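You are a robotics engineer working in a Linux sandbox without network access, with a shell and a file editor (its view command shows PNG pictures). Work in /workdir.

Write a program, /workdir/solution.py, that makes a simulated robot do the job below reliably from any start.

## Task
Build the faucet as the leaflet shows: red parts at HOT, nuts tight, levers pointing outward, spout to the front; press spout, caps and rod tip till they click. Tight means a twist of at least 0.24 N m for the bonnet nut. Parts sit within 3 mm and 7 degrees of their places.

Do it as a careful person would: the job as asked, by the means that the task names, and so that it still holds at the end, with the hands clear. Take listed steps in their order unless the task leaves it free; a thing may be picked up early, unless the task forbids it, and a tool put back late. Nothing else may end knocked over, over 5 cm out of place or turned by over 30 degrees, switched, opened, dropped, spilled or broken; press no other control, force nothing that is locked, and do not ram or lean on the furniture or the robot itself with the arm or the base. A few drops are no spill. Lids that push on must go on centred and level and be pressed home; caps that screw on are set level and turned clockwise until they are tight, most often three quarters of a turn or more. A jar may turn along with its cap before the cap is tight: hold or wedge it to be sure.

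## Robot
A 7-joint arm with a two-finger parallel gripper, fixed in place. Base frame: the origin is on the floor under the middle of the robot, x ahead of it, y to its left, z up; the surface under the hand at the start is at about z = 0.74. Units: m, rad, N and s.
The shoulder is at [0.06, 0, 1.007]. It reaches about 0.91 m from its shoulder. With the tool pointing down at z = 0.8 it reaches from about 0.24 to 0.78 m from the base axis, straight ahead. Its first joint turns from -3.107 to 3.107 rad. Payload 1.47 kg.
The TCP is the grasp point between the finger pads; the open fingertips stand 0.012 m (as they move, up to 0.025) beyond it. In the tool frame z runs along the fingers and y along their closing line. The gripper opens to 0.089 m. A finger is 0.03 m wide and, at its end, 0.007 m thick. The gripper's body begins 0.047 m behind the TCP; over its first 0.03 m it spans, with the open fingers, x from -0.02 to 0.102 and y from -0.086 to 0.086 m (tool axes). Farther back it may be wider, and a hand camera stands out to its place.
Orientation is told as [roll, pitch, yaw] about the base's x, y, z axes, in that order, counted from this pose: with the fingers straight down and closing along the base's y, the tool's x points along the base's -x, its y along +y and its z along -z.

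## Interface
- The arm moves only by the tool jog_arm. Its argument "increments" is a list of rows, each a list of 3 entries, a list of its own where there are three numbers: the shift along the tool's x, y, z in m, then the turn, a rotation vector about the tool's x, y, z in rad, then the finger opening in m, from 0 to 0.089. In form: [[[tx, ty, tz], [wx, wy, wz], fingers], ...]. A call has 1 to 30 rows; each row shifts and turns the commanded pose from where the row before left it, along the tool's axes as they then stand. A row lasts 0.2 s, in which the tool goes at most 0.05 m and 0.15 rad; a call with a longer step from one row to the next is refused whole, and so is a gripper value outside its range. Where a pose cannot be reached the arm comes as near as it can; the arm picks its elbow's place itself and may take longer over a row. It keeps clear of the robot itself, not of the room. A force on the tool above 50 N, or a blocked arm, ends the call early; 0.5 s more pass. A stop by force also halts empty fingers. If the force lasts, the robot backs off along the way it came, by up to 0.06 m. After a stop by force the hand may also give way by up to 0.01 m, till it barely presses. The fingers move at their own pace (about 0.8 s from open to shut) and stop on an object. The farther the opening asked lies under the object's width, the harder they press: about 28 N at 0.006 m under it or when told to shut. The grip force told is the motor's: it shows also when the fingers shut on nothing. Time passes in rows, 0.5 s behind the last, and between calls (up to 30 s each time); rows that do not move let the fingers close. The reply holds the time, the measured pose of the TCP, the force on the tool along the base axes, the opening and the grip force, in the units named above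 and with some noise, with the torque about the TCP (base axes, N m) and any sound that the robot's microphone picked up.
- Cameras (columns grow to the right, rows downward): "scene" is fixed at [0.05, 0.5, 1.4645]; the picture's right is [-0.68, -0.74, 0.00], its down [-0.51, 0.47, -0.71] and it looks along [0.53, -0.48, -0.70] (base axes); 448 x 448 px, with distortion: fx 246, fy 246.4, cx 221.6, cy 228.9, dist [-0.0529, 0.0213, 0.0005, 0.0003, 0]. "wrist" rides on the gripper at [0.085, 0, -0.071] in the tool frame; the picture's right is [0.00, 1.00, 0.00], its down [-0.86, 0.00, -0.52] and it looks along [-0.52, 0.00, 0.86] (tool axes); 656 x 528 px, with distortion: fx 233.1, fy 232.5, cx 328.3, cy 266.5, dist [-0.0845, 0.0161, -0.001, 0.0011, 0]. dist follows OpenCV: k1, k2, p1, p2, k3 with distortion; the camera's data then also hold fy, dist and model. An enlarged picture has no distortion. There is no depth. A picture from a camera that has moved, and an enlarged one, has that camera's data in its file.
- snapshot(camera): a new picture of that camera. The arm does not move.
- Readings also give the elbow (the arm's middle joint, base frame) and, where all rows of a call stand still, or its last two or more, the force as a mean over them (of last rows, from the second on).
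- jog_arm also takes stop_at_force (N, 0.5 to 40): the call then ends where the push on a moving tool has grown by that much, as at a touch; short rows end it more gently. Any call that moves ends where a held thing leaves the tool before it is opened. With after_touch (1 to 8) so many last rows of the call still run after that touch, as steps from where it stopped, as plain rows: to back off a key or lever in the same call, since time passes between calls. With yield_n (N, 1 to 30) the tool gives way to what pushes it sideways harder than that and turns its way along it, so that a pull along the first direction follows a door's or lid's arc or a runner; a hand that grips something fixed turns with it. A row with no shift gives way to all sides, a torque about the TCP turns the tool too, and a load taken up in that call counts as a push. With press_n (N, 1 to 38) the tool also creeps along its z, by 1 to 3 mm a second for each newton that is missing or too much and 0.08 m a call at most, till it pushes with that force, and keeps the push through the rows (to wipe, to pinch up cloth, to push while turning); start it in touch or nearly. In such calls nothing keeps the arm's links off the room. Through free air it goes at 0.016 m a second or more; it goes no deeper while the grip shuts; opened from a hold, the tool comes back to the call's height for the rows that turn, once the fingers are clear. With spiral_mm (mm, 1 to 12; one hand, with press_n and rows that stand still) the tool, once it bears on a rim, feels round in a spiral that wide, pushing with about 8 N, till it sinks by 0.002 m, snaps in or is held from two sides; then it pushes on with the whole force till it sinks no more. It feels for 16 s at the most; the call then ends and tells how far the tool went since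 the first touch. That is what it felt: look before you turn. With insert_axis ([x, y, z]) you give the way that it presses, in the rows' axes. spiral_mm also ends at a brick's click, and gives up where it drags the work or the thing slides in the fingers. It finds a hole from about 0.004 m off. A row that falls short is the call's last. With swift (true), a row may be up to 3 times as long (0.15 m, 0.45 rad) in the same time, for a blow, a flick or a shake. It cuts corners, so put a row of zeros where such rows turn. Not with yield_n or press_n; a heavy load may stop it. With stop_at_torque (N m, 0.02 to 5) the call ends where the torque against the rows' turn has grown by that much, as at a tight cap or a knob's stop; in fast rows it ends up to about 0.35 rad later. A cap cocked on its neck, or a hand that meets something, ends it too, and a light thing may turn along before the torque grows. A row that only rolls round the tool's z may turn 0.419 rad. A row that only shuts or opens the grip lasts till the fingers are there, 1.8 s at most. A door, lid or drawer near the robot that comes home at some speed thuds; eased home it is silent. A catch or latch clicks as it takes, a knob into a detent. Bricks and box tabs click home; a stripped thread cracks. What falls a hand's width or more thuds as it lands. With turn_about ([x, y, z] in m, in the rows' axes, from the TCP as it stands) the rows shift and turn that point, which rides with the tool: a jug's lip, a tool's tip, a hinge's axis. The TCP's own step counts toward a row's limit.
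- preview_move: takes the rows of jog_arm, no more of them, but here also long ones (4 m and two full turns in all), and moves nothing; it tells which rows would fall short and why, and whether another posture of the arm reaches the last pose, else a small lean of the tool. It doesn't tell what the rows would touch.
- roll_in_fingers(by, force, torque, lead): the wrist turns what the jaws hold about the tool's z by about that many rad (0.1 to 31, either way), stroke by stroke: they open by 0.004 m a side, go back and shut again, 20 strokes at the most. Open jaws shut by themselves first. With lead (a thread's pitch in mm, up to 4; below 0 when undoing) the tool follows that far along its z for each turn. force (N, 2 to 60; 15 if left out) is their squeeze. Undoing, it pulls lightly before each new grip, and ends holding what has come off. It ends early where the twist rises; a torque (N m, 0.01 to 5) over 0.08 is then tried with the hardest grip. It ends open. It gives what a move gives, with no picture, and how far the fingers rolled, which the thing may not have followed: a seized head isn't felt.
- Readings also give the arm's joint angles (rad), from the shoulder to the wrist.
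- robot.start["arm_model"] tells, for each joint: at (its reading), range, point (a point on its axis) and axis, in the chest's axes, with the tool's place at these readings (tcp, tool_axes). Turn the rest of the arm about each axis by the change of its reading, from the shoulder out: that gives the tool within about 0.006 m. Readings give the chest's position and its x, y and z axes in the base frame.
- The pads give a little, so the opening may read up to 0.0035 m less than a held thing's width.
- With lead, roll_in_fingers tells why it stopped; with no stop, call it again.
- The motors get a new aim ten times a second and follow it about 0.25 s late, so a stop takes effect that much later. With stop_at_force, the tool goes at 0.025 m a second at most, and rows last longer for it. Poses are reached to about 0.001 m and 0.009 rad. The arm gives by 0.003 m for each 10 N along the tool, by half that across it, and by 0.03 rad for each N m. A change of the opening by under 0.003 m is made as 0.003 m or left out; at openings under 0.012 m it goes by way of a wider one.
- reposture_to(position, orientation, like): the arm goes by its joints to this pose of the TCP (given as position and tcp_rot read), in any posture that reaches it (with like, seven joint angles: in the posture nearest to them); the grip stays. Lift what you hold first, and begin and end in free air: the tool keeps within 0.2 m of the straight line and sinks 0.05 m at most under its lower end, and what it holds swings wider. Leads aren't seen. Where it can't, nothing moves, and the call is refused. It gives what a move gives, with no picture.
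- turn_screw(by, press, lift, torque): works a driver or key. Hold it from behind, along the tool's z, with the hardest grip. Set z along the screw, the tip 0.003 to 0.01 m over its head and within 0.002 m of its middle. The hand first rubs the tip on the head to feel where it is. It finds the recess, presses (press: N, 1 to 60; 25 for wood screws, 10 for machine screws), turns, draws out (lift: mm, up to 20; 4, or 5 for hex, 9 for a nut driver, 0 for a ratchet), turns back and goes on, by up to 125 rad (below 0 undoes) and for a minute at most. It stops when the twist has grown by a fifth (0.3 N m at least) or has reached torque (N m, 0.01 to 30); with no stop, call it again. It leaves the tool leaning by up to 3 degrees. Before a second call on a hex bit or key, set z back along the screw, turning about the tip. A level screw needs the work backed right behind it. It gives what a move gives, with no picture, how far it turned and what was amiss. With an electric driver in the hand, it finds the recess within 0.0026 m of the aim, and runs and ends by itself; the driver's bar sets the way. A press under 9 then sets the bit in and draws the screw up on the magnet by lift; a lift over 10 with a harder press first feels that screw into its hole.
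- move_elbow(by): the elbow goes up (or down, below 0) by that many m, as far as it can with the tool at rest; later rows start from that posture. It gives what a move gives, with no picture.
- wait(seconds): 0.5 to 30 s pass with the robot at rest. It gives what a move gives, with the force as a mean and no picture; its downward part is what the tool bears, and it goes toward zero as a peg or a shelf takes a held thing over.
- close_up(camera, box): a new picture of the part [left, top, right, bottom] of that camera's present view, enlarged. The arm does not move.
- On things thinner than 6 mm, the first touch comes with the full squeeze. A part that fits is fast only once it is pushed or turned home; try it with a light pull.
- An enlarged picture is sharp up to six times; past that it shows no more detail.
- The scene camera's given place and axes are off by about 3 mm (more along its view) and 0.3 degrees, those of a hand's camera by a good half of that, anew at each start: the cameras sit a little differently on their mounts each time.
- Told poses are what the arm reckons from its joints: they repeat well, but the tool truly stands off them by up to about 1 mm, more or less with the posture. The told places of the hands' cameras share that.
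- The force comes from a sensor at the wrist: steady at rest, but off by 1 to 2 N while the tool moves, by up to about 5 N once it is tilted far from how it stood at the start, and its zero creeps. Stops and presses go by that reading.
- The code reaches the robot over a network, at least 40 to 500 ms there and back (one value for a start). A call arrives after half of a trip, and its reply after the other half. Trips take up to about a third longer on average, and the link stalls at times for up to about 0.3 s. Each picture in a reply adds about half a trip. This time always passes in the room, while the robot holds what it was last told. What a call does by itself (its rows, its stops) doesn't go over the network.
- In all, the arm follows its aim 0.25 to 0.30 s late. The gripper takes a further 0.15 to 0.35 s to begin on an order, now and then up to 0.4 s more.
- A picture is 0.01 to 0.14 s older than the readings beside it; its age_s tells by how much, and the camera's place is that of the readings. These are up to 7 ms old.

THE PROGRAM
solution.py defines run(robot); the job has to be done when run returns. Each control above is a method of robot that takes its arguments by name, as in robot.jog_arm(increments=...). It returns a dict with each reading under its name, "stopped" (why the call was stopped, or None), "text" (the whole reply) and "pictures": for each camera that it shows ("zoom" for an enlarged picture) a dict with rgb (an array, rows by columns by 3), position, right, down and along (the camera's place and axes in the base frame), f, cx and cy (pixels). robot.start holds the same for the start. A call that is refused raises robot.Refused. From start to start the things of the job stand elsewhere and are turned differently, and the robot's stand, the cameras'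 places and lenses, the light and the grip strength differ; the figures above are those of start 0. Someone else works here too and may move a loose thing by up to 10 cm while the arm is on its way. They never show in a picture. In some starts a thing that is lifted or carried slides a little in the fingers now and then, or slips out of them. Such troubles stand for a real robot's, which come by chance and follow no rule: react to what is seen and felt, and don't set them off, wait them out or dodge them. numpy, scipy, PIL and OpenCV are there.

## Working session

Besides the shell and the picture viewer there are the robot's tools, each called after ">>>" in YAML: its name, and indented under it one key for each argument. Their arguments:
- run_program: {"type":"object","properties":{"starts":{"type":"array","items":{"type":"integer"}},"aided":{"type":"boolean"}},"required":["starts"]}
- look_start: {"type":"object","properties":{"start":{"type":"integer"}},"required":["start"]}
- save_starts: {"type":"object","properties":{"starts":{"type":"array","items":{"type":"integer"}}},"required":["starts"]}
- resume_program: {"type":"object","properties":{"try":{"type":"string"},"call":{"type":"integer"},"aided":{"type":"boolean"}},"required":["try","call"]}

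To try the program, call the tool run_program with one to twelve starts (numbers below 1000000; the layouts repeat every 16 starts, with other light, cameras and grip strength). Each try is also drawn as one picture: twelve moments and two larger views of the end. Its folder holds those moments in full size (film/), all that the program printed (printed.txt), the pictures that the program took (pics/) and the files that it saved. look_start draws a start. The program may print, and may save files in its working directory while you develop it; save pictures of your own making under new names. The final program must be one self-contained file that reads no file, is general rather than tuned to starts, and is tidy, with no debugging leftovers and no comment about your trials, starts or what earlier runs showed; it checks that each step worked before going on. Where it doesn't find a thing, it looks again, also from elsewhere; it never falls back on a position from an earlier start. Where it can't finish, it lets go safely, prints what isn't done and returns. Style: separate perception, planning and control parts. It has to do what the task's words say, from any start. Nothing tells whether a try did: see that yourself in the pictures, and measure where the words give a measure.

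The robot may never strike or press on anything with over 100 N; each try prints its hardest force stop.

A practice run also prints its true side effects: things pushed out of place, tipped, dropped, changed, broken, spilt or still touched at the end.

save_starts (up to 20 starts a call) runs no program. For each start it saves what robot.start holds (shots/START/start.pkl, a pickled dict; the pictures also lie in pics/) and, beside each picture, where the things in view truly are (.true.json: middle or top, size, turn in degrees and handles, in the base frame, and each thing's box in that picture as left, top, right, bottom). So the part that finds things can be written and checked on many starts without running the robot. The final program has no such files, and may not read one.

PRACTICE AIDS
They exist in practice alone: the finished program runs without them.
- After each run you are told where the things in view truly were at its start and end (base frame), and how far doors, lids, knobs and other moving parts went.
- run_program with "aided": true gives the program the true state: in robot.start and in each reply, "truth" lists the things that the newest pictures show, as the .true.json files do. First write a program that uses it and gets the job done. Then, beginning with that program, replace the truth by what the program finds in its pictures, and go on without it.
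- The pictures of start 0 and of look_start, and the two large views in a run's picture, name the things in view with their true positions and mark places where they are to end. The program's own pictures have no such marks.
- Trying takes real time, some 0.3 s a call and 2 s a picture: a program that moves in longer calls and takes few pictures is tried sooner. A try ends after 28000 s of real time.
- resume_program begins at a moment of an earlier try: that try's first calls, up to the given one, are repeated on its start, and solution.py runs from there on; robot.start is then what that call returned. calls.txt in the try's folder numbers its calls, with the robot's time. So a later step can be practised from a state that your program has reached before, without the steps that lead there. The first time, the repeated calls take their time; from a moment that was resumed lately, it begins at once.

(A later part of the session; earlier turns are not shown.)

```bash
cd /workdir && cat src/e_control.py
```

```text
# ======================================================================================================
# Control
# ======================================================================================================

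class Trouble(Exception):
    """A step did not go as planned."""


class Dropped(Trouble):
    """The part has left the fingers."""


class FellShort(Trouble):
    """The arm did not get to where it was sent."""


class Arm:
    """Moves the arm and the fingers, and keeps the latest readings."""
    GIVE = 0.6 * MM  # how far the tool yields to a newton

    def __init__(self, robot):
        self.robot, self.opening, self.holding, self.clicks = robot, WIDEST, None, 0
        self.zero = np.zeros(3)
        self.note(robot.start)

    def note(self, reply, aim=None):
        """Takes in a reply. The joints move in small jumps, so a small miss shifts the aim only in part."""
        self.reply, self.width = reply, reply["grip_width"]
        self.pose = Pose(reply["position"], Rotation.from_euler("xyz", reply["tcp_rot"]).as_matrix() @ DOWNWARD)
        self.force = np.array(reply.get("mean force", reply["contact_force"])) - self.zero
        self.clicks += any(word in str(reply.get("heard")) for word in ("snap", "click"))
        if aim is None or reply.get("stopped") or np.linalg.norm(self.pose.t - aim.t) > 1.3 * MM:
            self.aim = self.pose
        else:
            self.aim = aim.shifted(0.5 * (self.pose.t - aim.t)).turned(0.5 * turn_vector(self.pose.R @ aim.R.T))
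        if self.holding and self.width < max(self.holding - 6 * MM, self.holding / 2):
            self.holding = None
            raise Dropped("the part left the fingers")

    def command(self, control, aim=None, **arguments):
        try:
            self.note(control(**arguments), aim)
        except self.robot.Refused as refusal:
            raise Trouble(f"the robot refused a move ({refusal})") from refusal

    def rows(self, poses):
        return [[(a.R.T @ (b.t - a.t)).tolist(), turn_vector(a.R.T @ b.R).tolist(), float(self.opening)]
                for a, b in zip([self.aim, *poses], poses)]

    def near(self, pose, distance):
        return np.linalg.norm(self.pose.t - pose.t) < distance and np.trace(self.pose.R.T @ pose.R) > 2.998

    def follow(self, poses, **guards):
        """Runs through the poses. Returns False if the move was stopped on the way or fell short."""
        for k in range(0, len(poses), 30):
            batch = poses[k:k + 30]
            self.command(self.robot.jog_arm, batch[-1], increments=self.rows(batch), **guards)
            if self.reply["stopped"] or not self.near(batch[-1], 4 * MM):
                return False
        return True

    def path(self, *waypoints, step=0.04):
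        poses, here = [], self.aim
        roll = wrap(roll_of(here) + self.reply["joint angles"][6]) - self.reply["joint angles"][6]
        for there in waypoints:
            leg, roll = between(here, there, roll, step)
            poses, here = poses + leg, there
        return poses

    def move(self, *waypoints, step=0.04):
        """Moves through free air."""
        if self.follow(self.path(*waypoints, step=step)):
            return
        goal = waypoints[-1]
        if self.reply["stopped"] or np.linalg.norm(self.pose.t - goal.t) > 0.02 or not self.follow(self.path(goal)):
            raise FellShort(f"the arm fell short ({self.reply['stopped'] or 'out of reach'})")

    @property
    def wound_up(self):
        """The arm picks its elbow's place itself, and over many moves that may carry a joint to its stop."""
        return abs(self.reply["joint angles"][2]) > 1.4

    def unwind(self):
        """Goes high up and takes a posture with the elbow on top."""
        heading = np.clip(azimuth(self.pose.t), -1.6, 1.6)
        home = lookout(heading)
        self.rise(max(1.0 - self.pose.t[2], 0.01))
        self.follow(self.path(home))
        self.command(self.robot.reposture_to, position=home.t.tolist(), like=[float(heading), 0, 0, 1.8, 0, 1.4, 0],
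                     orientation=Rotation.from_matrix(home.R @ DOWNWARD).as_euler("xyz").tolist())

    def settle(self, goal, point=np.zeros(3)):
        """Brings a point of the tool's frame precisely to its place, and zeroes the force there."""
        for _ in range(4):
            self.move(goal)
            miss = goal.inverse()(self.pose(point))
            if np.linalg.norm(miss[:2] - point[:2]) < 0.4 * MM and abs(miss[2] - point[2]) < 0.8 * MM:
                break
        self.zero, self.force = self.zero + self.force, np.zeros(3)

    def feel(self, goal, force=4, step=1.5 * MM):
        """Moves gently to the goal. Returns False if the tool touched something on the way."""
        return self.follow(self.path(goal, step=step), stop_at_force=force) and np.linalg.norm(self.force) < force

    def press(self, force, until=lambda: False):
        """Pushes straight down with a rising force until `until` holds, then takes the load off again.
        Under load the arm bends outward, which the steps take back."""
        line = commanded = self.aim
        outward = unit((line.t - SHOULDER) * [1, 1, 0])
        for _ in range(14 + int(force / 2)):
            load = self.force[2]
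            if load > force - 1 or until():
                break
            down = np.clip((force - load) * self.GIVE, 1 * MM, 3.5 * MM if load > 3 else 2 * MM)
            aside = 0.7 * (line.t - self.pose.t + self.force * self.GIVE) * [1, 1, 0]
            aside -= outward * 0.3 * down * (load > 1.5)
            goal = self.aim.shifted(aside - Z * down).turned(0.7 * turn_vector(line.R @ self.pose.R.T))
            commanded = commanded @ self.aim.inverse() @ goal
            self.follow(self.path(goal, step=2 * MM))
            if self.reply["stopped"]:
                commanded = self.pose
                break
        rest = line.shifted(Z * (self.pose.t[2] - line.t[2]))
        self.aim = commanded
        self.follow(self.path(rest, step=4 * MM))

    def rise(self, height):
        self.follow(self.path(self.aim.shifted(Z * height), step=0.015))

    def back_off(self):
        """Lets go of whatever the fingers touch and draws the hand back."""
        self.set_fingers(self.width + 8 * MM if self.opening < self.width - 1 * MM else self.opening)
        self.follow(self.path(self.aim.shifted(-self.aim.axis * 0.045), step=0.015))

    def set_fingers(self, opening):
        self.opening, self.holding = float(np.clip(opening, 0, WIDEST)), None
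        self.follow([self.aim] * 2)

    def grip(self, width):
        """Shuts the fingers. Returns whether they stopped on a thing of that width."""
        self.set_fingers(0)
        if width - 4.5 * MM < self.width < width + 2.5 * MM:
            self.holding = self.width
        return bool(self.holding)

    def screw(self, pitch, torque):
        """Turns what lies between the fingers clockwise. Returns whether it came up tight."""
        for _ in range(6):
            self.command(self.robot.roll_in_fingers, by=12, force=25, torque=torque, lead=pitch)
            self.opening = self.width
            if "twist" in str(self.reply["stopped"]) and abs(self.reply["fingers rolled"]) < 0.15:
                return True
        return False
```

```bash
cd /workdir && cat src/f_job.py
```

```text
# ======================================================================================================
# The job: keeping track of the bench
# ======================================================================================================

class Bench:
    """Knows where everything is, and moves the camera about to find out."""

    def __init__(self, robot):
        self.robot, self.arm = robot, Arm(robot)
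        self.eye = Eye(robot, self.arm)
        self.mat = self.deck = self.boards = self.valves = None
        self.parts, self.fixtures = [], []
        self.leads = {}  # for each kind, the runners-up of the last search
        self.decoys = []  # kinds and places that looked right from afar but not from near
        self.shunned = []  # hand poses with which the present step has been tried
        self.toppled = {KINDS["spout"]}  # kinds of which a part may be lying

    def things(self, but=None):
        return self.fixtures + [(part.kind.mesh, part.pose) for part in self.parts if part is not but]

    def obstacles(self, but=None):
        return Obstacles(self.mat, self.deck, self.boards, self.things(but))

    def loose(self, kind):
        return [part for part in self.parts if part.kind is kind and not part.seated]

    def missing(self, kind):
        return kind.count - sum(part.kind is kind for part in self.parts)

    def place_deck(self, deck):
        self.deck, self.fixtures = deck, [(mesh, deck @ place) for mesh, place in FITTINGS.values()]

    def go(self, goal, part=None, held=None):
        """Takes the hand to the goal, over the things on the way."""
        arm, load, step = self.arm, part and held(part.kind.mesh.vertices), 0.025 if part else 0.04
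        if arm.wound_up and not part:
            arm.unwind()
        try:
            arm.move(*plan_way(self.obstacles(part), arm.aim, goal, arm.opening, load), step=step)
        except FellShort:
            arm.unwind()
            arm.move(*plan_way(self.obstacles(part), arm.aim, goal, arm.opening, load), step=step)

    def see(self, mesh, pose, margin=0.012, but=None):
        """A picture of a thing from where the hand is now."""
        point = pose(mesh.centre)
        around = [(m, p) for m, p in self.things(but) if m is not mesh and np.linalg.norm(p(m.centre) - point) < 0.13]
        slab = [(SLAB, self.deck)] if point[2] < self.deck.t[2] + SLAB_TOP else []
        return self.eye.look(point, mesh.radius + margin, around + slab)

    def approach(self, point, radius, distance, roll, slant=0.55):
        """Brings the camera to where it sees a ball around the point."""
        hand = plan_view(self.obstacles(), self.eye.mount, self.arm.opening, point, radius, distance, roll, slant)
        if hand is None:
            raise FellShort("there is no place to look from")
        self.go(hand)

    def find_deck(self):
        """Finds the mat, the deck and the leaflet's board, first with the scene's camera, then from above."""
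        scene = View.of(self.robot.snapshot(camera="scene")["pictures"]["scene"])
        mat = find_mat(scene, TABLE_HEIGHT + MAT_THICKNESS)
        here = azimuth(mat.frame.t if mat else self.arm.pose.t)
        for heading in here + np.array([0, 0.3, -0.3, 0.7, -0.7, -1.2, -1.7]):
            self.arm.move(self.arm.aim.shifted(Z * max(1.06 - self.arm.aim.t[2], 0)), lookout(heading))
            wide = self.eye.wide()
            self.mat = find_mat(wide, TABLE_HEIGHT + MAT_THICKNESS)
            rough = self.mat and find_slab(wide, self.mat)
            if rough:
                view = self.eye.look(rough.t, 0.15)
                deck, score = fit_deck(view, rough)
                self.valves = red_side(view, deck)
                if score > 0.3 and self.valves:
                    self.boards = find_board([scene, wide], deck)
                    return self.place_deck(deck)
        raise Trouble("the deck is not in sight")

    def touch_deck(self):
        """The height of the deck's foot, felt with the shut fingers on its top."""
        arm = self.arm
        arm.opening = 0.0
        spot = self.deck([0, 0.05, SLAB_TOP + fingertips(0)])
        hand = hand_pose(spot + Z * 8 * MM, wrap(self.deck.yaw - azimuth(spot)))
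        self.go(hand)
        arm.settle(hand)
        if arm.feel(hand.shifted(-Z * 20 * MM), force=2.5, step=0.8 * MM):
            raise Trouble("the deck is not where it was seen")
        height = arm.pose.t[2] - fingertips(0) - SLAB_TOP
        arm.move(hand.shifted(Z * 0.04))
        arm.opening = WIDEST
        return height

    def calibrate(self):
        """Looks at the deck's fittings from all sides to learn how the camera sits on the hand."""
        height, sightings = self.touch_deck(), []
        plan = [("left", 0.18, -1.6, 0.6), ("left", 0.18, 0, 0.6), ("left", 0.18, 1.6, 0.6), ("stub", 0.3, 1.9, 0.3),
                ("stub", 0.18, 0.5, 0.6), ("stub", 0.3, -1.9, 0.5), ("right", 0.18, -1.6, 0.6),
                ("right", 0.18, 0, 0.6), ("right", 0.18, 1.6, 0.6)]
        for name, distance, roll, slant in plan:
            mesh, place = FITTINGS[name]
            pose = self.deck @ place
            self.approach(pose(mesh.centre), mesh.radius, distance, roll, slant)
            view = self.see(mesh, pose, margin=0.008)
            pose = search([view.coarse(pose.t, 0.5 * MM)], mesh, [pose], disc(0.01, 0.7 * MM))[0][1]
            pose, score = refine([view], mesh, pose, [0.005, 0.005, 0.005, 0, 0, 0], reaches=(10, 5, 3, 3))
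            if score > 0.55:
                sightings.append((self.arm.pose, place(mesh.centre), view.camera.inverse()(pose(mesh.centre))))
        if len(sightings) < 5:
            raise Trouble("the deck's fittings do not show clearly")
        self.eye.mount, deck = calibrate(sightings, self.eye.mount, self.deck, height)
        self.place_deck(deck)
        self.mat.frame.t[2] = deck.t[2]

    def overview(self, point, roll=0.0):
        self.arm.opening = WIDEST
        self.approach(point, 0.165, 0.4, wrap(self.deck.yaw - azimuth(point)) + roll, 0.35)
        return self.eye.look(point, 0.165)

    def rivals(self, part):
        """The things in whose place a part cannot be."""
        return [thing for thing in self.things(part) if not part.kind.holder or thing[0] is not part.kind.holder.mesh]

    def plausible(self, part):
        return not part.overlaps(self.rivals(part)) and not any(
            kind is part.kind and np.linalg.norm(part.centre - at) < 0.015 for kind, at in self.decoys)

    def reject(self, part):
        self.parts = [other for other in self.parts if other is not part]
        self.decoys.append((part.kind, part.centre))

    def spot(self, views, spots, kinds):
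        """Adds the missing parts that the pictures show at the spots."""
        for kind in filter(self.missing, kinds):
            known, fallen = self.rivals(Part(kind, Pose())), kind in self.toppled and kind.falls
            found = [part for lying in ([False, True] if fallen else [False])
                     for part in find_parts(views, kind, self.mat, spots, known, lying)]
            self.leads[kind] = []
            for part in sorted(found, key=lambda part: -part.score):
                if self.missing(kind) and part.score > 0.42 and self.plausible(part):
                    part.sure = part.score > 0.65 and not fallen
                    self.parts.append(part)
                    self.note_holder(part)
                elif part.score > 0.33:
                    self.leads[kind].append(part)

    def note_holder(self, part):
        """A tall part that stands has its holder under it."""
        holder = part.kind.holder
        if holder and part.pose.tilt < 0.15 and part.sure and part.pose.t[2] < self.deck.t[2] + 0.01:
            beneath = [other for other in self.loose(holder) if np.linalg.norm(other.pose.t - part.pose.t) < 0.01]
            if beneath or self.missing(holder):
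                self.parts = [other for other in self.parts if other not in beneath]
                self.parts.append(Part(holder, upright([*part.pose.t[:2], self.deck.t[2]]), sure=True))

    def survey(self, kinds, roll=0.0, reach=0.0):
        """Looks over the whole mat and the table around it, as far as `reach` more than usual."""
        (depth, length), frame, views = self.mat.half, self.mat.frame, []
        for x, y in ((-1, -1), (1, -1), (1, 0), (-1, 0), (-1, 1), (1, 1)):
            middle = frame([x * (depth * 0.6 + reach / 2), y * (length * 0.82 + reach), 0])
            with suppress(FellShort):
                views.append(self.overview(middle, roll))
        if not views:
            raise Trouble("the arm cannot look over the mat")
        if self.mat.table_tint is None:
            self.mat = trim_mat(views, self.mat, self.deck)
        xs = np.arange(-depth - 0.06 - reach / 2, depth + 0.035 + reach, 5 * MM)
        ys = np.arange(-length - 0.08 - reach, length + 0.08 + reach, 5 * MM)
        self.spot(views, grid(self.mat.frame, xs, ys).reshape(-1, 3), kinds)

    def verify(self, kind):
        """Takes a close look at doubtful parts of a kind, then at the leads. Returns whether all are known."""
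        for part in self.loose(kind):
            if not part.sure:
                self.locate(part)
        for lead in itertools.islice(filter(self.plausible, self.leads.pop(kind, [])), 5):
            if self.missing(kind):
                self.parts.append(lead)
                self.locate(lead)
        return not self.missing(kind)

    def look_for(self, kind, point=None):
        """Looks for the missing parts of a kind, first around the point, then everywhere."""
        for roll in (0, 1.3) if point is not None else ():
            if self.verify(kind):
                return
            point = np.array([*point[:2], self.deck.t[2]])
            self.spot([self.overview(point, roll)], point + disc(0.14, 5 * MM), [kind])
        for roll, reach in ((0.7, 0), (-0.7, 0.08), (0, 0.16)):
            if self.verify(kind):
                return
            self.toppled.add(kind)
            self.survey([kind], roll, reach)
        if not self.verify(kind):
            self.decoys.clear()

    def take_stock(self):
        """Finds all loose parts anew, and makes sure of the tall ones first."""
        self.parts = [part for part in self.parts if part.seated or part.kind.name not in KINDS]
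        self.survey(KINDS.values())
        for kind in sorted(KINDS.values(), key=lambda kind: -kind.mesh.radius):
            self.look_for(kind)
        for spout in self.loose(KINDS["spout"]):
            self.look_for(PEG, spout.centre)

    def close_views(self, mesh, pose, but=None):
        """Pictures of a thing from two sides."""
        views, self.arm.opening = [], WIDEST
        for roll in (0.9, -0.9) if roll_of(self.arm.aim) > 0 else (-0.9, 0.9):
            self.approach(pose(mesh.centre), mesh.radius, 0.19 + 0.7 * mesh.radius, roll)
            views.append(self.see(mesh, pose, margin=0.016, but=but))
        return views

    def locate(self, part):
        """Measures a loose part. If it is not there, forgets it and returns False."""
        kind, pose, score = part.kind, part.pose, 0.0
        with suppress(FellShort):
            views = self.close_views(kind.mesh, part.pose)
            pose, score = fit_loose(views, kind, part.pose, self.mat, self.rivals(part), kind in self.toppled)
        if score < (0.36 if kind.colour == "dark" and pose.tilt < 1 else 0.43):
            self.reject(part)
            return False
        part.pose, part.sure = pose, True
        self.note_holder(part)
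        return True


# ======================================================================================================
# The job: the leaflet's steps
# ======================================================================================================

@dataclass
class Step:
    """A part and its place: the fitting, its foot's height over the mat in mm, and its headings on the deck."""
    kind: str
    fitting: str
    height: float
    headings: tuple = (0,)
    finish: str = None
    sinks: float = 0  # how far it goes down when it is screwed or pressed home
    catches: float = 4  # how far over its place it stops, at the least, when it misses its way

    def __str__(self):
        return f"{self.kind} ({self.fitting})"


def leaflet(hot, cold):
    outward = {"left": (90,), "right": (-90,)}
    return [*(Step("ring", fitting, 20) for fitting in (hot, "stub", cold)),
            Step("red cartridge", hot, 24, (90, -90)), Step("blue cartridge", cold, 24, (90, -90)),
            *(Step("nut", valve, 40.9, finish="screw", sinks=4.7) for valve in (hot, cold)),
            *(Step("bell", valve, 30, catches=6) for valve in (hot, cold)),
            *(Step("lever", valve, 76, outward[valve], catches=8) for valve in (hot, cold)),
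            Step("red cap", hot, 93.5, finish="push", sinks=1.5, catches=3.5),
            Step("blue cap", cold, 93.5, finish="push", sinks=1.5, catches=3.5),
            Step("rod", "guide", 20, catches=10),
            Step("tip", "guide", 106.6, finish="push", sinks=1.6, catches=3),
            Step("spout", "stub", 31.5, (180,), finish="press", sinks=1.5, catches=8)]


class Handler:
    """Takes one part, carries it and sets it down."""
    NUDGES = [(0, 0, 0), (0.8, 0, 0), (-0.8, 0, 0), (0, 0.7, 0), (0, -0.7, 0), (0, 0, 4), (0, 0, -4), (1.6, 0, 0),
              (-1.6, 0, 0), (0.8, 0.8, 0), (-0.8, -0.8, 0), (0.8, -0.8, 0), (-0.8, 0.8, 0)]

    def __init__(self, bench, part):
        self.bench, self.arm, self.part, self.kind = bench, bench.arm, part, part.kind
        self.held = None  # the part's pose in the tool's frame

    def take(self, transfer):
        """Grips the part and lifts it."""
        bench, arm, part, kind = self.bench, self.arm, self.part, self.kind
        hand = part.pose @ transfer.grip
        back = fingertips(transfer.opening) - transfer.grip.inverse()(kind.mesh.vertices)[:, 2].min() + 0.018
        arm.opening = transfer.opening
        bench.shunned.append(hand)
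        bench.go(hand.shifted(-hand.axis * back))
        pose, score = fit_nearby(bench.see(kind.mesh, part.pose), kind.mesh, part.pose)
        if score < 0.33:
            raise Trouble(f"the {kind.name} has moved")
        part.pose, hand = pose, pose @ transfer.grip
        arm.settle(hand.shifted(-hand.axis * (back - 0.012)))
        if not arm.feel(hand, step=3 * MM):
            if not arm.near(hand, 1.5 * MM):
                raise Trouble(f"something is in the way at the {kind.name}")
            arm.move(arm.aim.shifted(Z * 1 * MM))
        if not arm.grip(kind.width * MM):
            raise Trouble(f"the fingers missed the {kind.name}")
        held = arm.pose.inverse() @ part.pose
        self.held = held.shifted(-Y * held([0, 0, kind.band[0] * MM])[1])
        arm.move(arm.aim.shifted(Z * 0.03), step=0.01)

    def look_in_hand(self):
        """Measures how the part sits in the fingers."""
        mesh, hand = self.kind.mesh, self.arm.pose
        view = self.bench.eye.look((hand @ self.held)(mesh.centre), mesh.radius + 0.008)
        held, score = fit_in_hand(view, self.kind, hand, self.held)
        if score < 0.33:
            raise Trouble(f"the {self.kind.name} does not show where it should be in the fingers")
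        self.held, self.part.pose = held, hand @ held

    def carry(self, seats, entry):
        """Carries the part to beside and above the best of the seats, from where the camera sees both.
        Returns that seat and the opening to let go with."""
        obstacles = self.bench.obstacles(self.part)
        for _ in range(4):
            held, plan = self.held, plan_seat(obstacles, self.kind, self.held.inverse(), seats)
            if plan is None:
                break
            seat, hand = plan[0], plan[0] @ held.inverse()
            aside = -0.035 * unit((hand.R[:, 0] + hand.R[:, 1] * (self.kind.mesh is LEVER) * 0.5) * [1, 1, 0])
            hover = max(entry + 0.02, obstacles.top_along(seat.t, seat.t + aside, 0.028) - seat.t[2] + 0.01)
            goal = hand.shifted(aside + Z * hover)
            if np.linalg.norm(goal.t - self.arm.aim.t) > 0.09 or self.part.pose.t[2] < seat.t[2] + hover - 0.01:
                self.bench.go(goal, self.part, held)
            else:
                self.arm.move(goal)
            self.look_in_hand()
            if np.linalg.norm(self.held.t - held.t) < 2.5 * MM and np.trace(self.held.R.T @ held.R) > 2.995:
                return plan
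        raise Trouble(f"the {self.kind.name} is held badly")

    def insert(self, seats, mesh, pose, slack=4 * MM):
        """Lowers the part onto or into a post, to within `slack` of a seat. Returns the opening to let go with."""
        arm, part = self.arm, self.part
        entry = pose(mesh.vertices)[:, 2].max() - seats[0].t[2]
        for nudges in (self.NUDGES[:7], self.NUDGES):
            seat, opening = self.carry(seats, entry)
            seen, score = fit_nearby(self.bench.see(mesh, pose, margin=0.004), mesh, pose)
            seat = seat.shifted((seen(mesh.centre) - pose(mesh.centre)) * [1, 1, 0] * (score > 0.35))
            above = seat.shifted(Z * (part.pose.t[2] - seat.t[2])) @ self.held.inverse()
            arm.move(above)
            height, across = entry, upright([0, 0, 0], np.arctan2(*above.R[1::-1, 0]))
            for x, y, twist in nudges:
                if twist and not self.kind.sides:
                    continue
                hand = seat.shifted(across([x * MM, y * MM, 0])).turned(Z * twist * DEG) @ self.held.inverse()
                arm.settle(hand.shifted(Z * (height + 3 * MM)), self.held.t)
                arm.feel(hand.shifted(-Z * 2 * MM), step=2.5 * MM if height > 0.02 else 1.5 * MM)
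                part.pose = arm.pose @ self.held
                height = part.pose.t[2] - seat.t[2]
                if height < slack:
                    return opening
                arm.move(arm.aim.shifted(Z * 3 * MM))
            arm.move(above, step=0.01)
            part.pose = arm.pose @ self.held
        raise Trouble(f"the {self.kind.name} does not go down")

    def let_go(self, opening):
        self.arm.set_fingers(opening)
        self.arm.move(self.arm.aim.shifted(-self.arm.aim.axis * 0.045), step=0.015)

    def rests(self):
        """Poses in which the part can be left for a while: on or in its holder, or on a free spot of the mat."""
        kind, holder, spot = self.kind, self.free_holder(), free_spot(self.bench.obstacles(self.part))
        rests = [pose.shifted(spot) for pose in attitudes(kind, [tilt for tilt in kind.falls if tilt < 100])[::2]]
        for yaw in np.arange(0, 360, 15 if kind.sides else 360) * DEG if holder or not kind.holder else ():
            rests.append(upright(holder.pose.t if holder else spot - turn(Z * yaw) @ kind.mesh.centre * [1, 1, 0], yaw))
        return rests

    def free_holder(self):
        """A holder for this part in which no other part stands, or None."""
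        others = [part.pose.t for part in self.bench.parts if part.kind.holder and part is not self.part]
        return next((holder for holder in self.bench.loose(self.kind.holder)
                     if all(np.linalg.norm(holder.pose.t - at) > 0.012 for at in others)), None)

    def put_down(self, rests):
        """Leaves the held part in the best of the rests."""
        bench, arm, holder = self.bench, self.arm, self.free_holder()
        plan = plan_seat(bench.obstacles(self.part), self.kind, self.held.inverse(), rests)
        if plan is None:
            raise Trouble(f"there is no place to put the {self.kind.name} down")
        rests = [rest for rest in rests if abs(rest.tilt - plan[0].tilt) < 0.01]
        if holder and plan[0].tilt < 0.1:
            self.let_go(self.insert(rests, holder.kind.mesh, holder.pose))
        else:
            rest, opening = self.carry(rests, 0.0)
            self.set_down((rest @ self.held.inverse()).shifted(Z * 0.012), opening)

    def set_down(self, hand, opening):
        """Lowers the hand from a pose until it or the part touches the mat, and lets go."""
        self.arm.settle(hand)
        self.arm.feel(hand.shifted(-Z * 0.04), force=2.5)
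        self.part.pose = self.bench.mat.rest(self.kind.mesh, self.arm.pose @ self.held)
        self.bench.toppled.add(self.kind)
        self.let_go(opening)

    def give_up(self):
        """Gets the part out of the hand without dropping it: at a rest, or else just as it sits in the fingers."""
        bench, arm = self.bench, self.arm
        arm.rise(0.04)
        with suppress(Trouble):
            self.put_down(releases(self.kind, self.rests()))
        if arm.holding:
            hang = max(self.held(self.kind.mesh.vertices)[:, 2].max(), fingertips(arm.width))
            hand = hand_pose(free_spot(bench.obstacles(self.part)) + Z * (hang + 0.02))
            bench.go(hand, self.part, self.held)
            self.set_down(hand, arm.width + 12 * MM)

    def shove(self):
        """Shoves a part that the fingers cannot get around."""
        bench, arm = self.bench, self.arm
        plan = plan_shove(bench.obstacles(self.part), self.kind, self.part.pose)
        if plan is None:
            raise Trouble(f"the hand cannot get at the {self.kind.name}")
        start, end = plan
        arm.opening = 0.0
        bench.go(start.shifted(Z * 0.05))
        arm.settle(start.shifted(Z * 0.03))
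        if arm.feel(start, step=3 * MM):
            arm.feel(end, step=3 * MM)
            self.part.pose = self.part.pose.shifted(0.8 * (arm.pose.t - start.t))
        bench.toppled.add(self.kind)
        arm.rise(0.05)

    def take_for(self, seats, located=False):
        """Takes the part in a grip that suits the seats, putting it down in between where that is needed."""
        bench, part = self.bench, self.part
        for _ in range(6):
            if not located and not bench.locate(part):
                raise Trouble(f"the {self.kind.name} is not where it was")
            obstacles, located = bench.obstacles(part), False
            transfer = plan_transfer(obstacles, self.kind, part.pose, seats, bench.shunned)
            if transfer:
                return self.take(transfer)
            if self.free_holder():
                bench.locate(self.free_holder())
            transfer = plan_detour(obstacles, self.kind, part.pose, seats, self.rests())
            if transfer:
                self.take(transfer)
                self.put_down(transfer.seats)
            else:
                self.shove()
        raise Trouble(f"the {self.kind.name} does not come to lie well")


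class Fitter:
    """Carries out one step of the leaflet."""

    def __init__(self, bench, step):
        self.bench, self.arm, self.step, self.kind = bench, bench.arm, step, KINDS[step.kind]
        foot = bench.deck @ FITTINGS[step.fitting][1]
        self.seats = [foot @ upright([0, 0, step.height * MM], heading * DEG) for heading in step.headings]
        stems = [(part.kind.mesh, part.pose) for part in bench.parts
                 if part.seated and part.kind.mesh in (CARTRIDGE, ROD) and np.linalg.norm(part.pose.t - foot.t) < 0.03]
        self.post = stems[0] if stems else (FITTINGS[step.fitting][0], foot)
        self.handler, self.placed, self.askew, self.clicks = None, False, False, 0

    @property
    def part(self):
        return self.handler.part

    def nearest_seat(self):
        return max(self.seats, key=lambda seat: np.trace(seat.R.T @ self.part.pose.R))

    def clicked(self):
        return self.arm.clicks > self.clicks

    def place(self):
        """Brings a part to its seat and lets go of it there."""
        bench, arm = self.bench, self.arm
        if not self.askew:
            bench.look_for(self.kind)
            if not bench.loose(self.kind):
                raise Trouble(f"the {self.kind.name} is nowhere to be seen")
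            self.handler = Handler(bench, min(bench.loose(self.kind), key=lambda part: np.linalg.norm(
                part.centre - self.seats[0].t) + part.pose.tilt))
        self.handler.take_for(self.seats, located=self.askew)
        self.clicks = arm.clicks
        opening = self.handler.insert(self.seats, *self.post, slack=0.48 * self.step.catches * MM)
        if self.step.finish in ("push", "press"):
            arm.press(12 if self.step.finish == "push" else 42, self.clicked)
        self.handler.let_go(opening)
        self.part.pose, self.placed = self.nearest_seat(), True

    def screw(self):
        """Screws the nut down until it is tight."""
        arm, kind = self.arm, self.kind
        hand = hand_pose(self.part.pose.t + Z * (kind.band[0] * MM + fingertips(kind.width * MM)))
        arm.opening = (kind.width + 14) * MM
        self.bench.go(hand.shifted(Z * 0.045))
        arm.settle(hand.shifted(Z * 0.02))
        if not arm.feel(hand, step=3 * MM):
            raise Trouble("something is in the way at the nut")
        arm.settle(hand)
        tight = arm.screw(pitch=1.5, torque=0.35)
        self.handler.let_go(arm.opening)
        if not tight:
            raise Trouble("the nut does not come tight")

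    def push(self):
        """Presses the part home with the shut fingertips."""
        arm, points = self.arm, self.kind.mesh.surface
        top = points[np.hypot(*points[:, :2].T) < 4 * MM, 2].max()
        hand = hand_pose(self.part.pose.t + Z * (top + fingertips(0)))
        self.bench.go(hand.shifted(Z * 0.04))
        arm.set_fingers(0)
        arm.settle(hand.shifted(Z * 5 * MM))
        arm.feel(hand.shifted(-Z * 4 * MM), force=3)
        arm.press(42, self.clicked)
        arm.move(hand.shifted(Z * 0.03))
        if not self.clicked():
            raise Trouble(f"the {self.kind.name} does not click")

    def sits(self, pose, low, high):
        """Whether a pose is on the seat's axis, level and rightly turned, and between two heights over it in mm."""
        off = self.nearest_seat().inverse() @ pose
        turned = bool(self.kind.sides) and abs(off.yaw) > 6 * DEG
        return np.hypot(*off.t[:2]) < 2.5 * MM and low < off.t[2] / MM < high and off.tilt < 6.5 * DEG and not turned

    def check(self):
        """Looks whether the part is home: from where the hand is and, if in doubt, from two more sides."""
        mesh, sinks = self.kind.mesh, self.step.sinks
        home = self.nearest_seat().shifted(-Z * sinks * MM)
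        self.arm.set_fingers(0.06)
        views = [self.bench.see(mesh, home)]
        for doubt in (False, True):
            views += self.bench.close_views(mesh, home) if doubt else []
            shifts = np.arange(-2, 12, 0.4)[:, None] * Z * MM
            pose = search([view.coarse(home.t, 0.4 * MM) for view in views], mesh, [home], shifts)[0][1]
            pose, score = refine(views, mesh, pose, [0.4 * MM, 0.4 * MM, 3 * MM, 0.03, 0.03, 0.05])
            if score > 0.5 and self.sits(pose, -sinks - 2.2, -sinks + 2.2):
                self.part.pose, self.part.seated = home.turned(Z * (home.inverse() @ pose).yaw), True
                return
        raise Trouble(f"the {self.kind.name} does not sit right")

    def free_hand(self):
        if self.arm.holding:
            self.handler.give_up()
        else:
            self.arm.back_off()

    def recover(self):
        """Frees the hand after trouble, and finds out where things are now."""
        bench = self.bench
        self.free_hand()
        self.placed = self.askew = False
        if self.handler and self.handler.held:
            bench.toppled.add(self.kind)
            seat = self.nearest_seat()
            pose, score = fit_on_post(bench.close_views(self.kind.mesh, seat.shifted(Z * 0.01)), self.kind, seat)
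            if score > 0.55:
                self.part.pose = pose
                self.placed = self.sits(pose, -self.step.sinks - 2, 2)
                self.askew = not self.placed
                return
        self.handler = None
        bench.take_stock()

    def run(self):
        self.bench.shunned = []
        for attempt in range(7):
            try:
                if attempt:
                    self.recover()
                if not self.placed:
                    self.place()
                if self.step.finish == "screw":
                    self.screw()
                if self.step.finish in ("push", "press") and not self.clicked():
                    self.push()
                return self.check()
            except Trouble as trouble:
                print(f"{self.step}: {trouble}")
        self.free_hand()
        raise Trouble(f"{self.step} failed again and again")


def run(robot):
    bench, steps = Bench(robot), leaflet("left", "right")
    try:
        bench.find_deck()
        bench.calibrate()
        bench.take_stock()
        steps = leaflet(*bench.valves)
        while steps:
            Fitter(bench, steps[0]).run()
            steps.pop(0)
        print("The faucet is built.")
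    except Trouble as trouble:
        print(f"Stopped: {trouble}. Not done: {', '.join(map(str, steps))}.")
    bench.arm.rise(0.1)
```

```bash
cd /workdir && cat src/b_vision.py src/c_perception.py
```

```text
# ======================================================================================================
# Perception: pictures and model fitting
# ======================================================================================================

def told_pose(picture):
    axes = np.transpose([picture["right"], picture["down"], picture["along"]])
    return Pose(picture["position"], Rotation.from_matrix(axes).as_matrix())


class View:
    """An undistorted picture with the pose of its camera and the meshes that may block the sight."""

    def __init__(self, rgb, f, centre, camera, blockers=()):
        self.rgb, self.f, self.centre, self.camera, self.blockers = rgb, f, np.array(centre), camera, list(blockers)
        self.size, self.copies = np.array(rgb.shape[1::-1]), {}
        tone = cv2.GaussianBlur(np.sqrt(rgb.astype(np.float32) / 255 + 0.02), (0, 0), 1.0)
        self.gradients = [cv2.Sobel(tone, -1, *order, ksize=3) / 8 for order in ((1, 0), (0, 1))]
        grain = np.percentile(np.linalg.norm(self.gradients[0], axis=-1), 25)
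        self.faint = 0.003 + 2 * min(grain, 0.002)

    @classmethod
    def of(cls, picture, camera=None, blockers=()):
        rgb, f, cx, cy = (picture[key] for key in ("rgb", "f", "cx", "cy"))
        if picture.get("dist") is not None:
            lens = [np.array([[f, 0, cx], [0, fy, cy], [0, 0, 1]]) for fy in (picture.get("fy", f), f)]
            rgb = cv2.undistort(rgb, lens[0], np.array(picture["dist"], float), None, lens[1])
        return cls(rgb, f, (cx, cy), camera or told_pose(picture), blockers)

    def coarse(self, point, pixel):
        """The same view with pixels of the given size at a point."""
        factor = max(round(2 * pixel / self.pixel_size(point)) / 2, 1)
        if factor == 1:
            return self
        if factor not in self.copies:
            rgb = cv2.resize(self.rgb, None, fx=1 / factor, fy=1 / factor, interpolation=cv2.INTER_AREA)
            centre = (self.centre + 0.5) / factor - 0.5
            self.copies[factor] = View(rgb, self.f / factor, centre, self.camera, self.blockers)
        return self.copies[factor]

    def colours(self, points):
        """The picture's colours at a grid of points; black outside of it."""
        return cv2.remap(self.rgb, self.project(points).astype(np.float32), None, cv2.INTER_LINEAR)

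    def project(self, points):
        local = (points - self.camera.t) @ self.camera.R
        return self.centre + self.f * local[..., :2] / np.maximum(local[..., 2:], 1e-3)

    def on_level(self, pixels, height):
        """Where the rays through the pixels meet a level plane."""
        flat = (np.asarray(pixels, float) - self.centre) / self.f
        rays = np.concatenate([flat, np.ones_like(flat[..., :1])], -1) @ self.camera.R.T
        return self.camera.t + rays * (height - self.camera.t[2]) / np.minimum(rays[..., 2:], -1e-3)

    def pixel_size(self, point):
        return (point - self.camera.t) @ self.camera.axis / self.f

    def shows(self, points, margin=3):
        pixels = self.project(points)
        return ((pixels > margin) & (pixels < self.size - 1 - margin)).all(-1)

    def unblocked(self, points, margin=3):
        free = self.shows(points, margin)
        for mesh, pose in self.blockers:
            back = pose.inverse()
            free[free] = ~mesh.hides(back(self.camera.t), back(points[free]))
        return free

    def silhouette(self, things):
        """The pixels that the things cover, and a few around them."""
        mask = np.zeros(self.rgb.shape[:2], np.uint8)
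        for mesh, pose in things:
            for quad in np.clip(self.project(pose(mesh.quads)), -1e4, 1e4).astype(np.int32):
                cv2.fillConvexPoly(mask, quad, 1)
        return cv2.dilate(mask, np.ones((7, 7))) > 0

    def outline(self, mesh, pose, count, margin=3):
        """The visible outline: its points in the mesh's frame, their pixels and the normals in the picture."""
        points, directions = mesh.outline(pose.inverse()(self.camera.t), count)
        free = self.unblocked(pose(points), margin)
        points, directions = points[free], directions[free]
        pixels = self.project(pose(points))
        along = unit(self.project(pose(points + 0.1 * MM * directions)) - pixels)
        return points, pixels, along[:, ::-1] * [-1, 1]

    def edge_strength(self, pixels, normals):
        """How strongly the picture shows an edge across the normals, at pixels of shape (points, samples, 2)."""
        along = normals[:, None, ::-1] * [1, -1]
        gx, gy = (sum(cv2.remap(g, (pixels + k * along).astype(np.float32), None, cv2.INTER_LINEAR)
                      for k in (-2, 0, 2)) / 3 for g in self.gradients)
        nx, ny = normals.T[:, :, None, None]
        return np.maximum(np.linalg.norm(gx * nx + gy * ny, axis=-1) - np.linalg.norm(gy * nx - gx * ny, axis=-1), 0)

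    def edges_near(self, pixels, normals, reach):
        """Offsets along the normals, and weights, of the three clearest edges within reach of each pixel."""
        offsets = np.arange(-reach - 1, reach + 1.5)
        g = self.edge_strength(pixels[:, None] + offsets[:, None] * normals[:, None], normals)
        before, here, after = g[:, :-2], g[:, 1:-1], g[:, 2:]
        peaks = here * ((here >= before) & (here > after) & (here > self.faint / 2))
        exact = offsets[1:-1] + np.clip((before - after) / 2 / np.minimum(before - 2 * here + after, -1e-9), -1, 1)
        best = np.argsort(-peaks, axis=1)[:, :3]
        peaks = np.take_along_axis(peaks, best, 1)
        return np.take_along_axis(exact, best, 1), peaks / (peaks + self.faint)

    @cached_property
    def evidence(self):
        """For each of twelve directions, how clearly (in per cent) an edge with that normal passes each pixel."""
        (gx, gy), layers = self.gradients, []
        for angle in np.arange(12) * np.pi / 12:
            c, s = np.float32([np.cos(angle), np.sin(angle)])
            edge = np.linalg.norm(gx * c + gy * s, axis=-1) - 1.5 * np.linalg.norm(gy * c - gx * s, axis=-1)
            edge = np.maximum(edge - self.faint / 2, 0)
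            edge = cv2.GaussianBlur(edge / (edge + 2 * self.faint), (0, 0), 0.8)
            layers.append(np.round(100 * edge - 60 * cv2.blur(edge, (17, 17))).astype(np.int8))
        return np.pad(np.array(layers)[:, 1:-1, 1:-1], ((0, 0), (1, 1), (1, 1)))

    def match(self, mesh, pose, shifts, count=90):
        """How well the outline lies on edges, for each of the shifts of the pose."""
        points, _, normals = self.outline(mesh, pose, count, margin=-self.size.max())
        if len(points) < count / 4:
            return np.zeros(len(shifts))
        layers = np.round(np.arctan2(normals[:, 1], normals[:, 0]) * 12 / np.pi).astype(int) % 12
        pixels = np.clip(np.round(self.project(pose(points) + shifts[:, None])).astype(int), 0, self.size - 1)
        return self.evidence[layers, pixels[..., 1], pixels[..., 0]].mean(1) / 100


def disc(radius, step):
    """Level shifts that fill a disc."""
    steps = np.arange(-int(radius / step), int(radius / step) + 1) * step
    shifts = np.array([(x, y, 0) for x in steps for y in steps])
    return shifts[np.linalg.norm(shifts, axis=1) <= radius]


def search(views, mesh, poses, shifts):
    """Slides each pose over the shifts. Returns each one's best place with its score, the best first."""
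    found = []
    for pose in poses:
        scores = np.mean([view.match(mesh, pose, shifts) for view in views], 0)
        found.append((scores.max(), pose.shifted(shifts[scores.argmax()])))
    return sorted(found, key=lambda item: -item[0])


@dataclass
class Trace:
    """Outline points of a model paired with the edges found beside them in one view."""
    view: View
    points: np.ndarray
    pixels: np.ndarray
    normals: np.ndarray
    offsets: np.ndarray
    weights: np.ndarray

    def misses(self, pixels, tolerance):
        """Distance in pixels from each point to its likeliest edge, and the weight that pair deserves."""
        gaps = ((pixels - self.pixels) * self.normals).sum(-1)[:, None] - self.offsets
        weights = self.weights * np.exp(-0.5 * (gaps / tolerance) ** 2)
        rows, best = np.arange(len(gaps)), weights.argmax(1)
        return gaps[rows, best], weights[rows, best]


def trace(view, mesh, pose, reach, count=500):
    points, pixels, normals = view.outline(mesh, pose, count)
    if len(points) < 10:
        return None
    return Trace(view, points, pixels, normals, *view.edges_near(pixels, normals, reach))


def refine(views, mesh, pose, spread, frame=np.eye(3), reaches=(10, 5, 3), expected=None):
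    """Fits a pose to the edges in the views. `spread` tells how far it may shift along and turn about the
    axes of `frame` from the expected pose. Returns the pose and the share of the outline that was found."""
    expected = expected or pose
    pivot, prior = mesh.centre, np.diag(1 / np.maximum(spread, 1e-7) ** 2)
    traces = []
    for reach in reaches:
        traces = [t for t in (trace(view, mesh, pose, reach) for view in views) if t]
        for tolerance in np.geomspace(reach * 0.7, max(reach * 0.25, 0.8), 5):
            off = np.r_[(pose(pivot) - expected(pivot)) @ frame, turn_vector(pose.R @ expected.R.T) @ frame]
            normal, pull = prior.copy(), prior @ off
            for t in traces:
                world, camera = pose(t.points), t.view.camera
                pixels = t.view.project(world)
                gaps, weights = t.misses(pixels, tolerance)
                slant = ((pixels - t.view.centre) * t.normals).sum(-1)
                push = np.c_[t.view.f * t.normals, -slant] @ camera.R.T / ((world - camera.t) @ camera.axis)[:, None]
                jacobian = np.c_[push @ frame, np.cross(world - pose(pivot), push) @ frame]
                weights = weights * 0.25 / tolerance ** 2
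                normal += jacobian.T @ (jacobian * weights[:, None])
                pull += jacobian.T @ (gaps * weights)
            step = -np.linalg.solve(normal, pull)
            pose = pose.turned(frame @ step[3:], pose(pivot)).shifted(frame @ step[:3])
    found = [t.misses(t.view.project(pose(t.points)), 1.5)[1] for t in traces]
    return pose, float(np.concatenate(found).mean()) if found else 0.0


# ======================================================================================================
# Perception: the mat, the deck and the loose parts
# ======================================================================================================

def grid(frame, xs, ys):
    """Points on a frame's level plane, with x running down the rows."""
    x, y = np.meshgrid(xs, ys, indexing="ij")
    return frame(np.stack([x, y, 0 * x], -1))


def tints(rgb):
    """The log ratios of red and of blue to green, and the brightness."""
    r, g, b = np.moveaxis(np.log(rgb.astype(np.float32) + 6), -1, 0)
    return np.stack([r - g, b - g, rgb.max(-1) / 255], -1)


def largest_blob(mask):
    count, labels, stats, _ = cv2.connectedComponentsWithStats(mask.astype(np.uint8))
    return labels == 1 + stats[1:, cv2.CC_STAT_AREA].argmax() if count > 1 else mask > 0


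def opened(mask, size):
    return cv2.morphologyEx(mask.astype(np.uint8), cv2.MORPH_OPEN, np.ones((size, size))) > 0


def rectangle_around(points):
    """The frame and half sizes of the tightest level rectangle; its x runs across it, away from the robot."""
    centre, sizes, angle = cv2.minAreaRect(points[:, :2].astype(np.float32))
    yaw = angle * DEG + np.pi / 2 * (sizes[0] > sizes[1])
    yaw = azimuth(centre) + wrap(yaw - azimuth(centre), np.pi)
    return upright([*centre, points[0, 2]], yaw), np.sort(sizes) / 2


def beyond_edges(frame, half, points):
    """How far points lie outside a level rectangle, along its x and along its y."""
    return abs(frame.inverse()(points)[..., :2]) - half


@dataclass
class Mat:
    """The teal mat: its frame and half sizes, its own and the table's tints as the camera shows them, and the
    deck on it with a picture of its bare top."""
    frame: Pose
    half: np.ndarray
    tint: np.ndarray
    table_tint: np.ndarray = None
    deck: Pose = None
    bare_deck: View = None

    def covers(self, points, margin=0.0):
        return beyond_edges(self.frame, self.half, points).max(-1) < margin

    def height_at(self, points):
        """The height of the table, the mat or the deck."""
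        on_deck = beyond_edges(self.deck, DECK_BLOCKS[:, :2], points[..., None, :]).max(-1) < 0
        return self.frame.t[2] - MAT_THICKNESS * ~self.covers(points) + (on_deck * DECK_BLOCKS[:, 2]).max(-1)

    def rest(self, mesh, pose):
        """The pose raised or lowered until the part just touches the ground."""
        points = pose(mesh.surface)
        return pose.shifted(Z * (self.height_at(points) - points[:, 2]).max())

    def hover(self, mesh, pose):
        """How far a pose is from one in which the part could rest: it needs ground on all sides of its middle."""
        points = pose(mesh.surface)
        gaps = points[:, 2] - self.height_at(points)
        sides = (points - points.mean(0)) @ unit(circle(1, 0)).T > -mesh.radius / 4
        return max(-gaps.min(), *(gaps[side].min() for side in sides.T))

    def nearest_edge(self, point):
        """The outward direction at the nearest edge of the mat or the deck, and how far off that edge is."""
        frame, half = min((self.frame, self.half), (self.deck, DECK_BLOCKS[0, :2]),
                          key=lambda top: abs(beyond_edges(*top, point).max()))
        beyond = beyond_edges(frame, half, point)
        outward = frame.R[:, beyond.argmax()]
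        return outward * np.sign((point - frame.t) @ outward), abs(beyond.max())

    def hides_deck(self, view):
        """Where a picture shows something else than the grain of the deck's top."""
        points = view.on_level(np.indices(view.size).T, self.deck.t[2] + SLAB_TOP)
        on_top = beyond_edges(self.deck, DECK_BLOCKS[0, :2], points).max(-1) < -2 * MM
        if not on_top.any():
            return on_top

        def mean(image, size):
            return cv2.GaussianBlur(image, (0, 0), size / max(view.pixel_size(self.deck.t), 0.3 * MM))

        now, before = (np.log(np.float32(rgb).mean(-1) + 6) for rgb in (view.rgb, self.bare_deck.colours(points)))
        now, before = (mean(image, 0.7 * MM) - mean(image, 3 * MM) for image in (now, before))
        return on_top & (mean(now * before, 2 * MM) + 3e-4 < 0.25 * mean(now ** 2 + before ** 2, 2 * MM))

    def shown_by(self, rgb):
        red, blue, light = np.moveaxis(tints(rgb) - [*self.tint[:2], 0], -1, 0)
        return (abs(red) < 0.07) & (abs(blue) < 0.12) & (light > 0.15)


def find_mat(view, height):
    """The mat is the greenest large area in the picture. Returns None if there is none."""
    cell = 0.003
    points = grid(Pose([0, 0, height]), np.arange(-0.6, 1.2, cell), np.arange(-1.1, 1.1, cell))
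    rgb = cv2.medianBlur(view.colours(points), 5)
    lit = tints(rgb)[rgb.max(-1) > 55]
    greenest = lit[np.argsort(lit[:, 0])[:int(0.15 / cell ** 2)]]
    mat = Mat(Pose(), np.zeros(2), np.median(greenest, 0))
    area = largest_blob(opened(mat.shown_by(rgb), 7))
    if area.sum() * cell ** 2 < 0.1:
        return None
    return Mat(*rectangle_around(points[area]), np.median(tints(rgb[area]), 0))


def trim_mat(views, mat, deck):
    """The mat with its edges measured in close pictures; they run along those of the deck."""
    steps = np.arange(-0.35, 0.25, MM), np.arange(-0.55, 0.55, MM)
    points = grid(deck, *steps)
    colours = np.array([view.colours(points) for view in views])
    area = np.any([mat.shown_by(rgb) for rgb in colours], 0)
    shares = area.mean(1), area.mean(0)
    ends = np.array([step[share > share.max() / 3][[0, -1]] for step, share in zip(steps, shares)])
    mat = Mat(deck @ Pose([*ends.mean(1), 0]), np.diff(ends)[:, 0] / 2 + MM, mat.tint)
    beside = colours[:, mat.covers(points, 0.03) & ~mat.covers(points, 0.01)]
    mat.table_tint, mat.deck = np.median(tints(beside[beside.any(-1)]), 0), deck
    mat.bare_deck = max(views, key=lambda view: view.shows(deck(SLAB.surface)).sum())
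    return mat


def find_slab(view, mat):
    """The deck's rough pose: it is the one big thing on the mat. Returns None if there is none of its size."""
    points = grid(mat.frame.shifted(Z * 20 * MM), *(np.arange(0.02 - h, h - 0.02, 0.002) for h in mat.half))
    other = ~opened(mat.shown_by(cv2.medianBlur(view.colours(points), 3)), 5) & view.shows(points)
    other = largest_blob(opened(other, 35))
    if other.any():
        frame, size = rectangle_around(points[other])
        if np.allclose(size, SLAB.vertices.max(0)[:2], atol=0.025):
            return frame.shifted(-Z * 20 * MM)
    return None


def fit_deck(view, rough):
    """Refines the deck's rough pose in a picture of all of it."""
    poses = [rough.turned(Z * angle) for angle in np.arange(-6, 6.1, 1.5) * DEG]
    pose = search([view.coarse(rough.t, 1.2 * MM)], DECK, poses, disc(0.035, 2 * MM))[0][1]
    return refine([view], DECK, pose, [0.01, 0.01, 0, 0, 0, 0.03], reaches=(8, 5, 3))


def find_board(views, deck):
    """The foot of the leaflet's board. If it does not show clearly, places that span all the room behind the mat."""
    nearest = deck @ Pose([0.118, 0, -MAT_THICKNESS])
    poses = [nearest @ upright([0.21 * abs(np.sin(yaw)), 0, 0], yaw) for yaw in np.arange(-24, 25) * DEG]
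    shifts = grid(Pose(R=deck.R), np.arange(0, 0.1, 3 * MM), np.arange(-0.13, 0.13, 3 * MM)).reshape(-1, 3)
    pose, score = best(refine(views, BOARD, pose, [0.003, 0.003, 0, 0, 0, 0.01], reaches=(3, 3))
                       for _, pose in search(views, BOARD, poses, shifts)[:3])
    return [pose] if score > 0.45 else [nearest @ Pose([0, aside, 0]) for aside in (-0.12, 0.12)]


def red_side(view, deck):
    """Which valve the red label stands at, and which the blue. Returns None if the labels do not show."""
    redness = []
    for side in (1, -1):
        red, blue, _ = np.moveaxis(tints(view.colours(grid(
            deck.shifted(Z * SLAB_TOP), np.arange(-50, 50) * MM, side * np.arange(50, 140) * MM))), -1, 0)
        redness.append(opened((red > 0.6) & (blue > -0.25), 2).sum() - opened((red < -0.2) & (blue > 0.3), 2).sum())
    if redness[0] * redness[1] >= 0:
        return None
    return ("left", "right") if redness[0] > 0 else ("right", "left")


def calibrate(sightings, mount, deck, deck_height):
    """Finds the camera's true mount and the deck's pose from sightings of the fittings: each holds the hand's
    pose, a point in the deck's frame and that point as the camera saw it."""
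    def unpack(p):
        return mount @ Pose(p[:3], turn(p[3:6])), deck.shifted(p[6:9]).turned(Z * p[9])

    def residuals(p):
        camera, frame = unpack(p)
        found = np.array([(hand @ camera).inverse()(frame(point)) for hand, point, _ in sightings])
        seen = np.array([seen for _, _, seen in sightings])
        across, along = found - seen * found[:, 2:] / seen[:, 2:], found[:, 2] / seen[:, 2] - 1
        return np.r_[across[:, :2].ravel() / (0.3 * MM), along / 0.003, p[:3] / (3 * MM), p[3:6] / 0.005,
                     (frame.t[2] - deck_height) / (0.3 * MM)]

    return unpack(least_squares(residuals, np.zeros(10), loss="soft_l1", x_scale=MM).x)


class Eye:
    """The hand's camera."""

    def __init__(self, robot, arm):
        self.robot, self.arm = robot, arm
        self.lens = robot.snapshot(camera="wrist")["pictures"]["wrist"]
        self.mount = arm.pose.inverse() @ told_pose(self.lens)

    def wide(self):
        return View.of(self.robot.snapshot(camera="wrist")["pictures"]["wrist"], self.arm.pose @ self.mount)

    def look(self, point, radius, blockers=()):
        """An enlarged picture of a ball around a point."""
        camera, lens = self.arm.pose @ self.mount, self.lens
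        local = camera.inverse()(point)
        slope = local[:2] / local[2]
        bent = slope * np.polyval([lens["dist"][1], lens["dist"][0], 1], slope @ slope)
        size = np.array(lens["rgb"].shape[1::-1])
        half = size / size[1] * np.clip(radius * lens["f"] / local[2], size[1] / 12, size[1] / 2 - 1)
        middle = np.clip(lens["f"] * bent + [lens["cx"], lens["cy"]], half, size - 1 - half)
        reply = self.robot.close_up(camera="wrist", box=[int(v) for v in (*(middle - half), *(middle + half))])
        hand = Mesh(*(box(*extents) for extents in hand_boxes(self.arm.width)[:9]))
        return View.of(reply["pictures"]["zoom"], camera, [(hand, self.arm.pose), *blockers])
```

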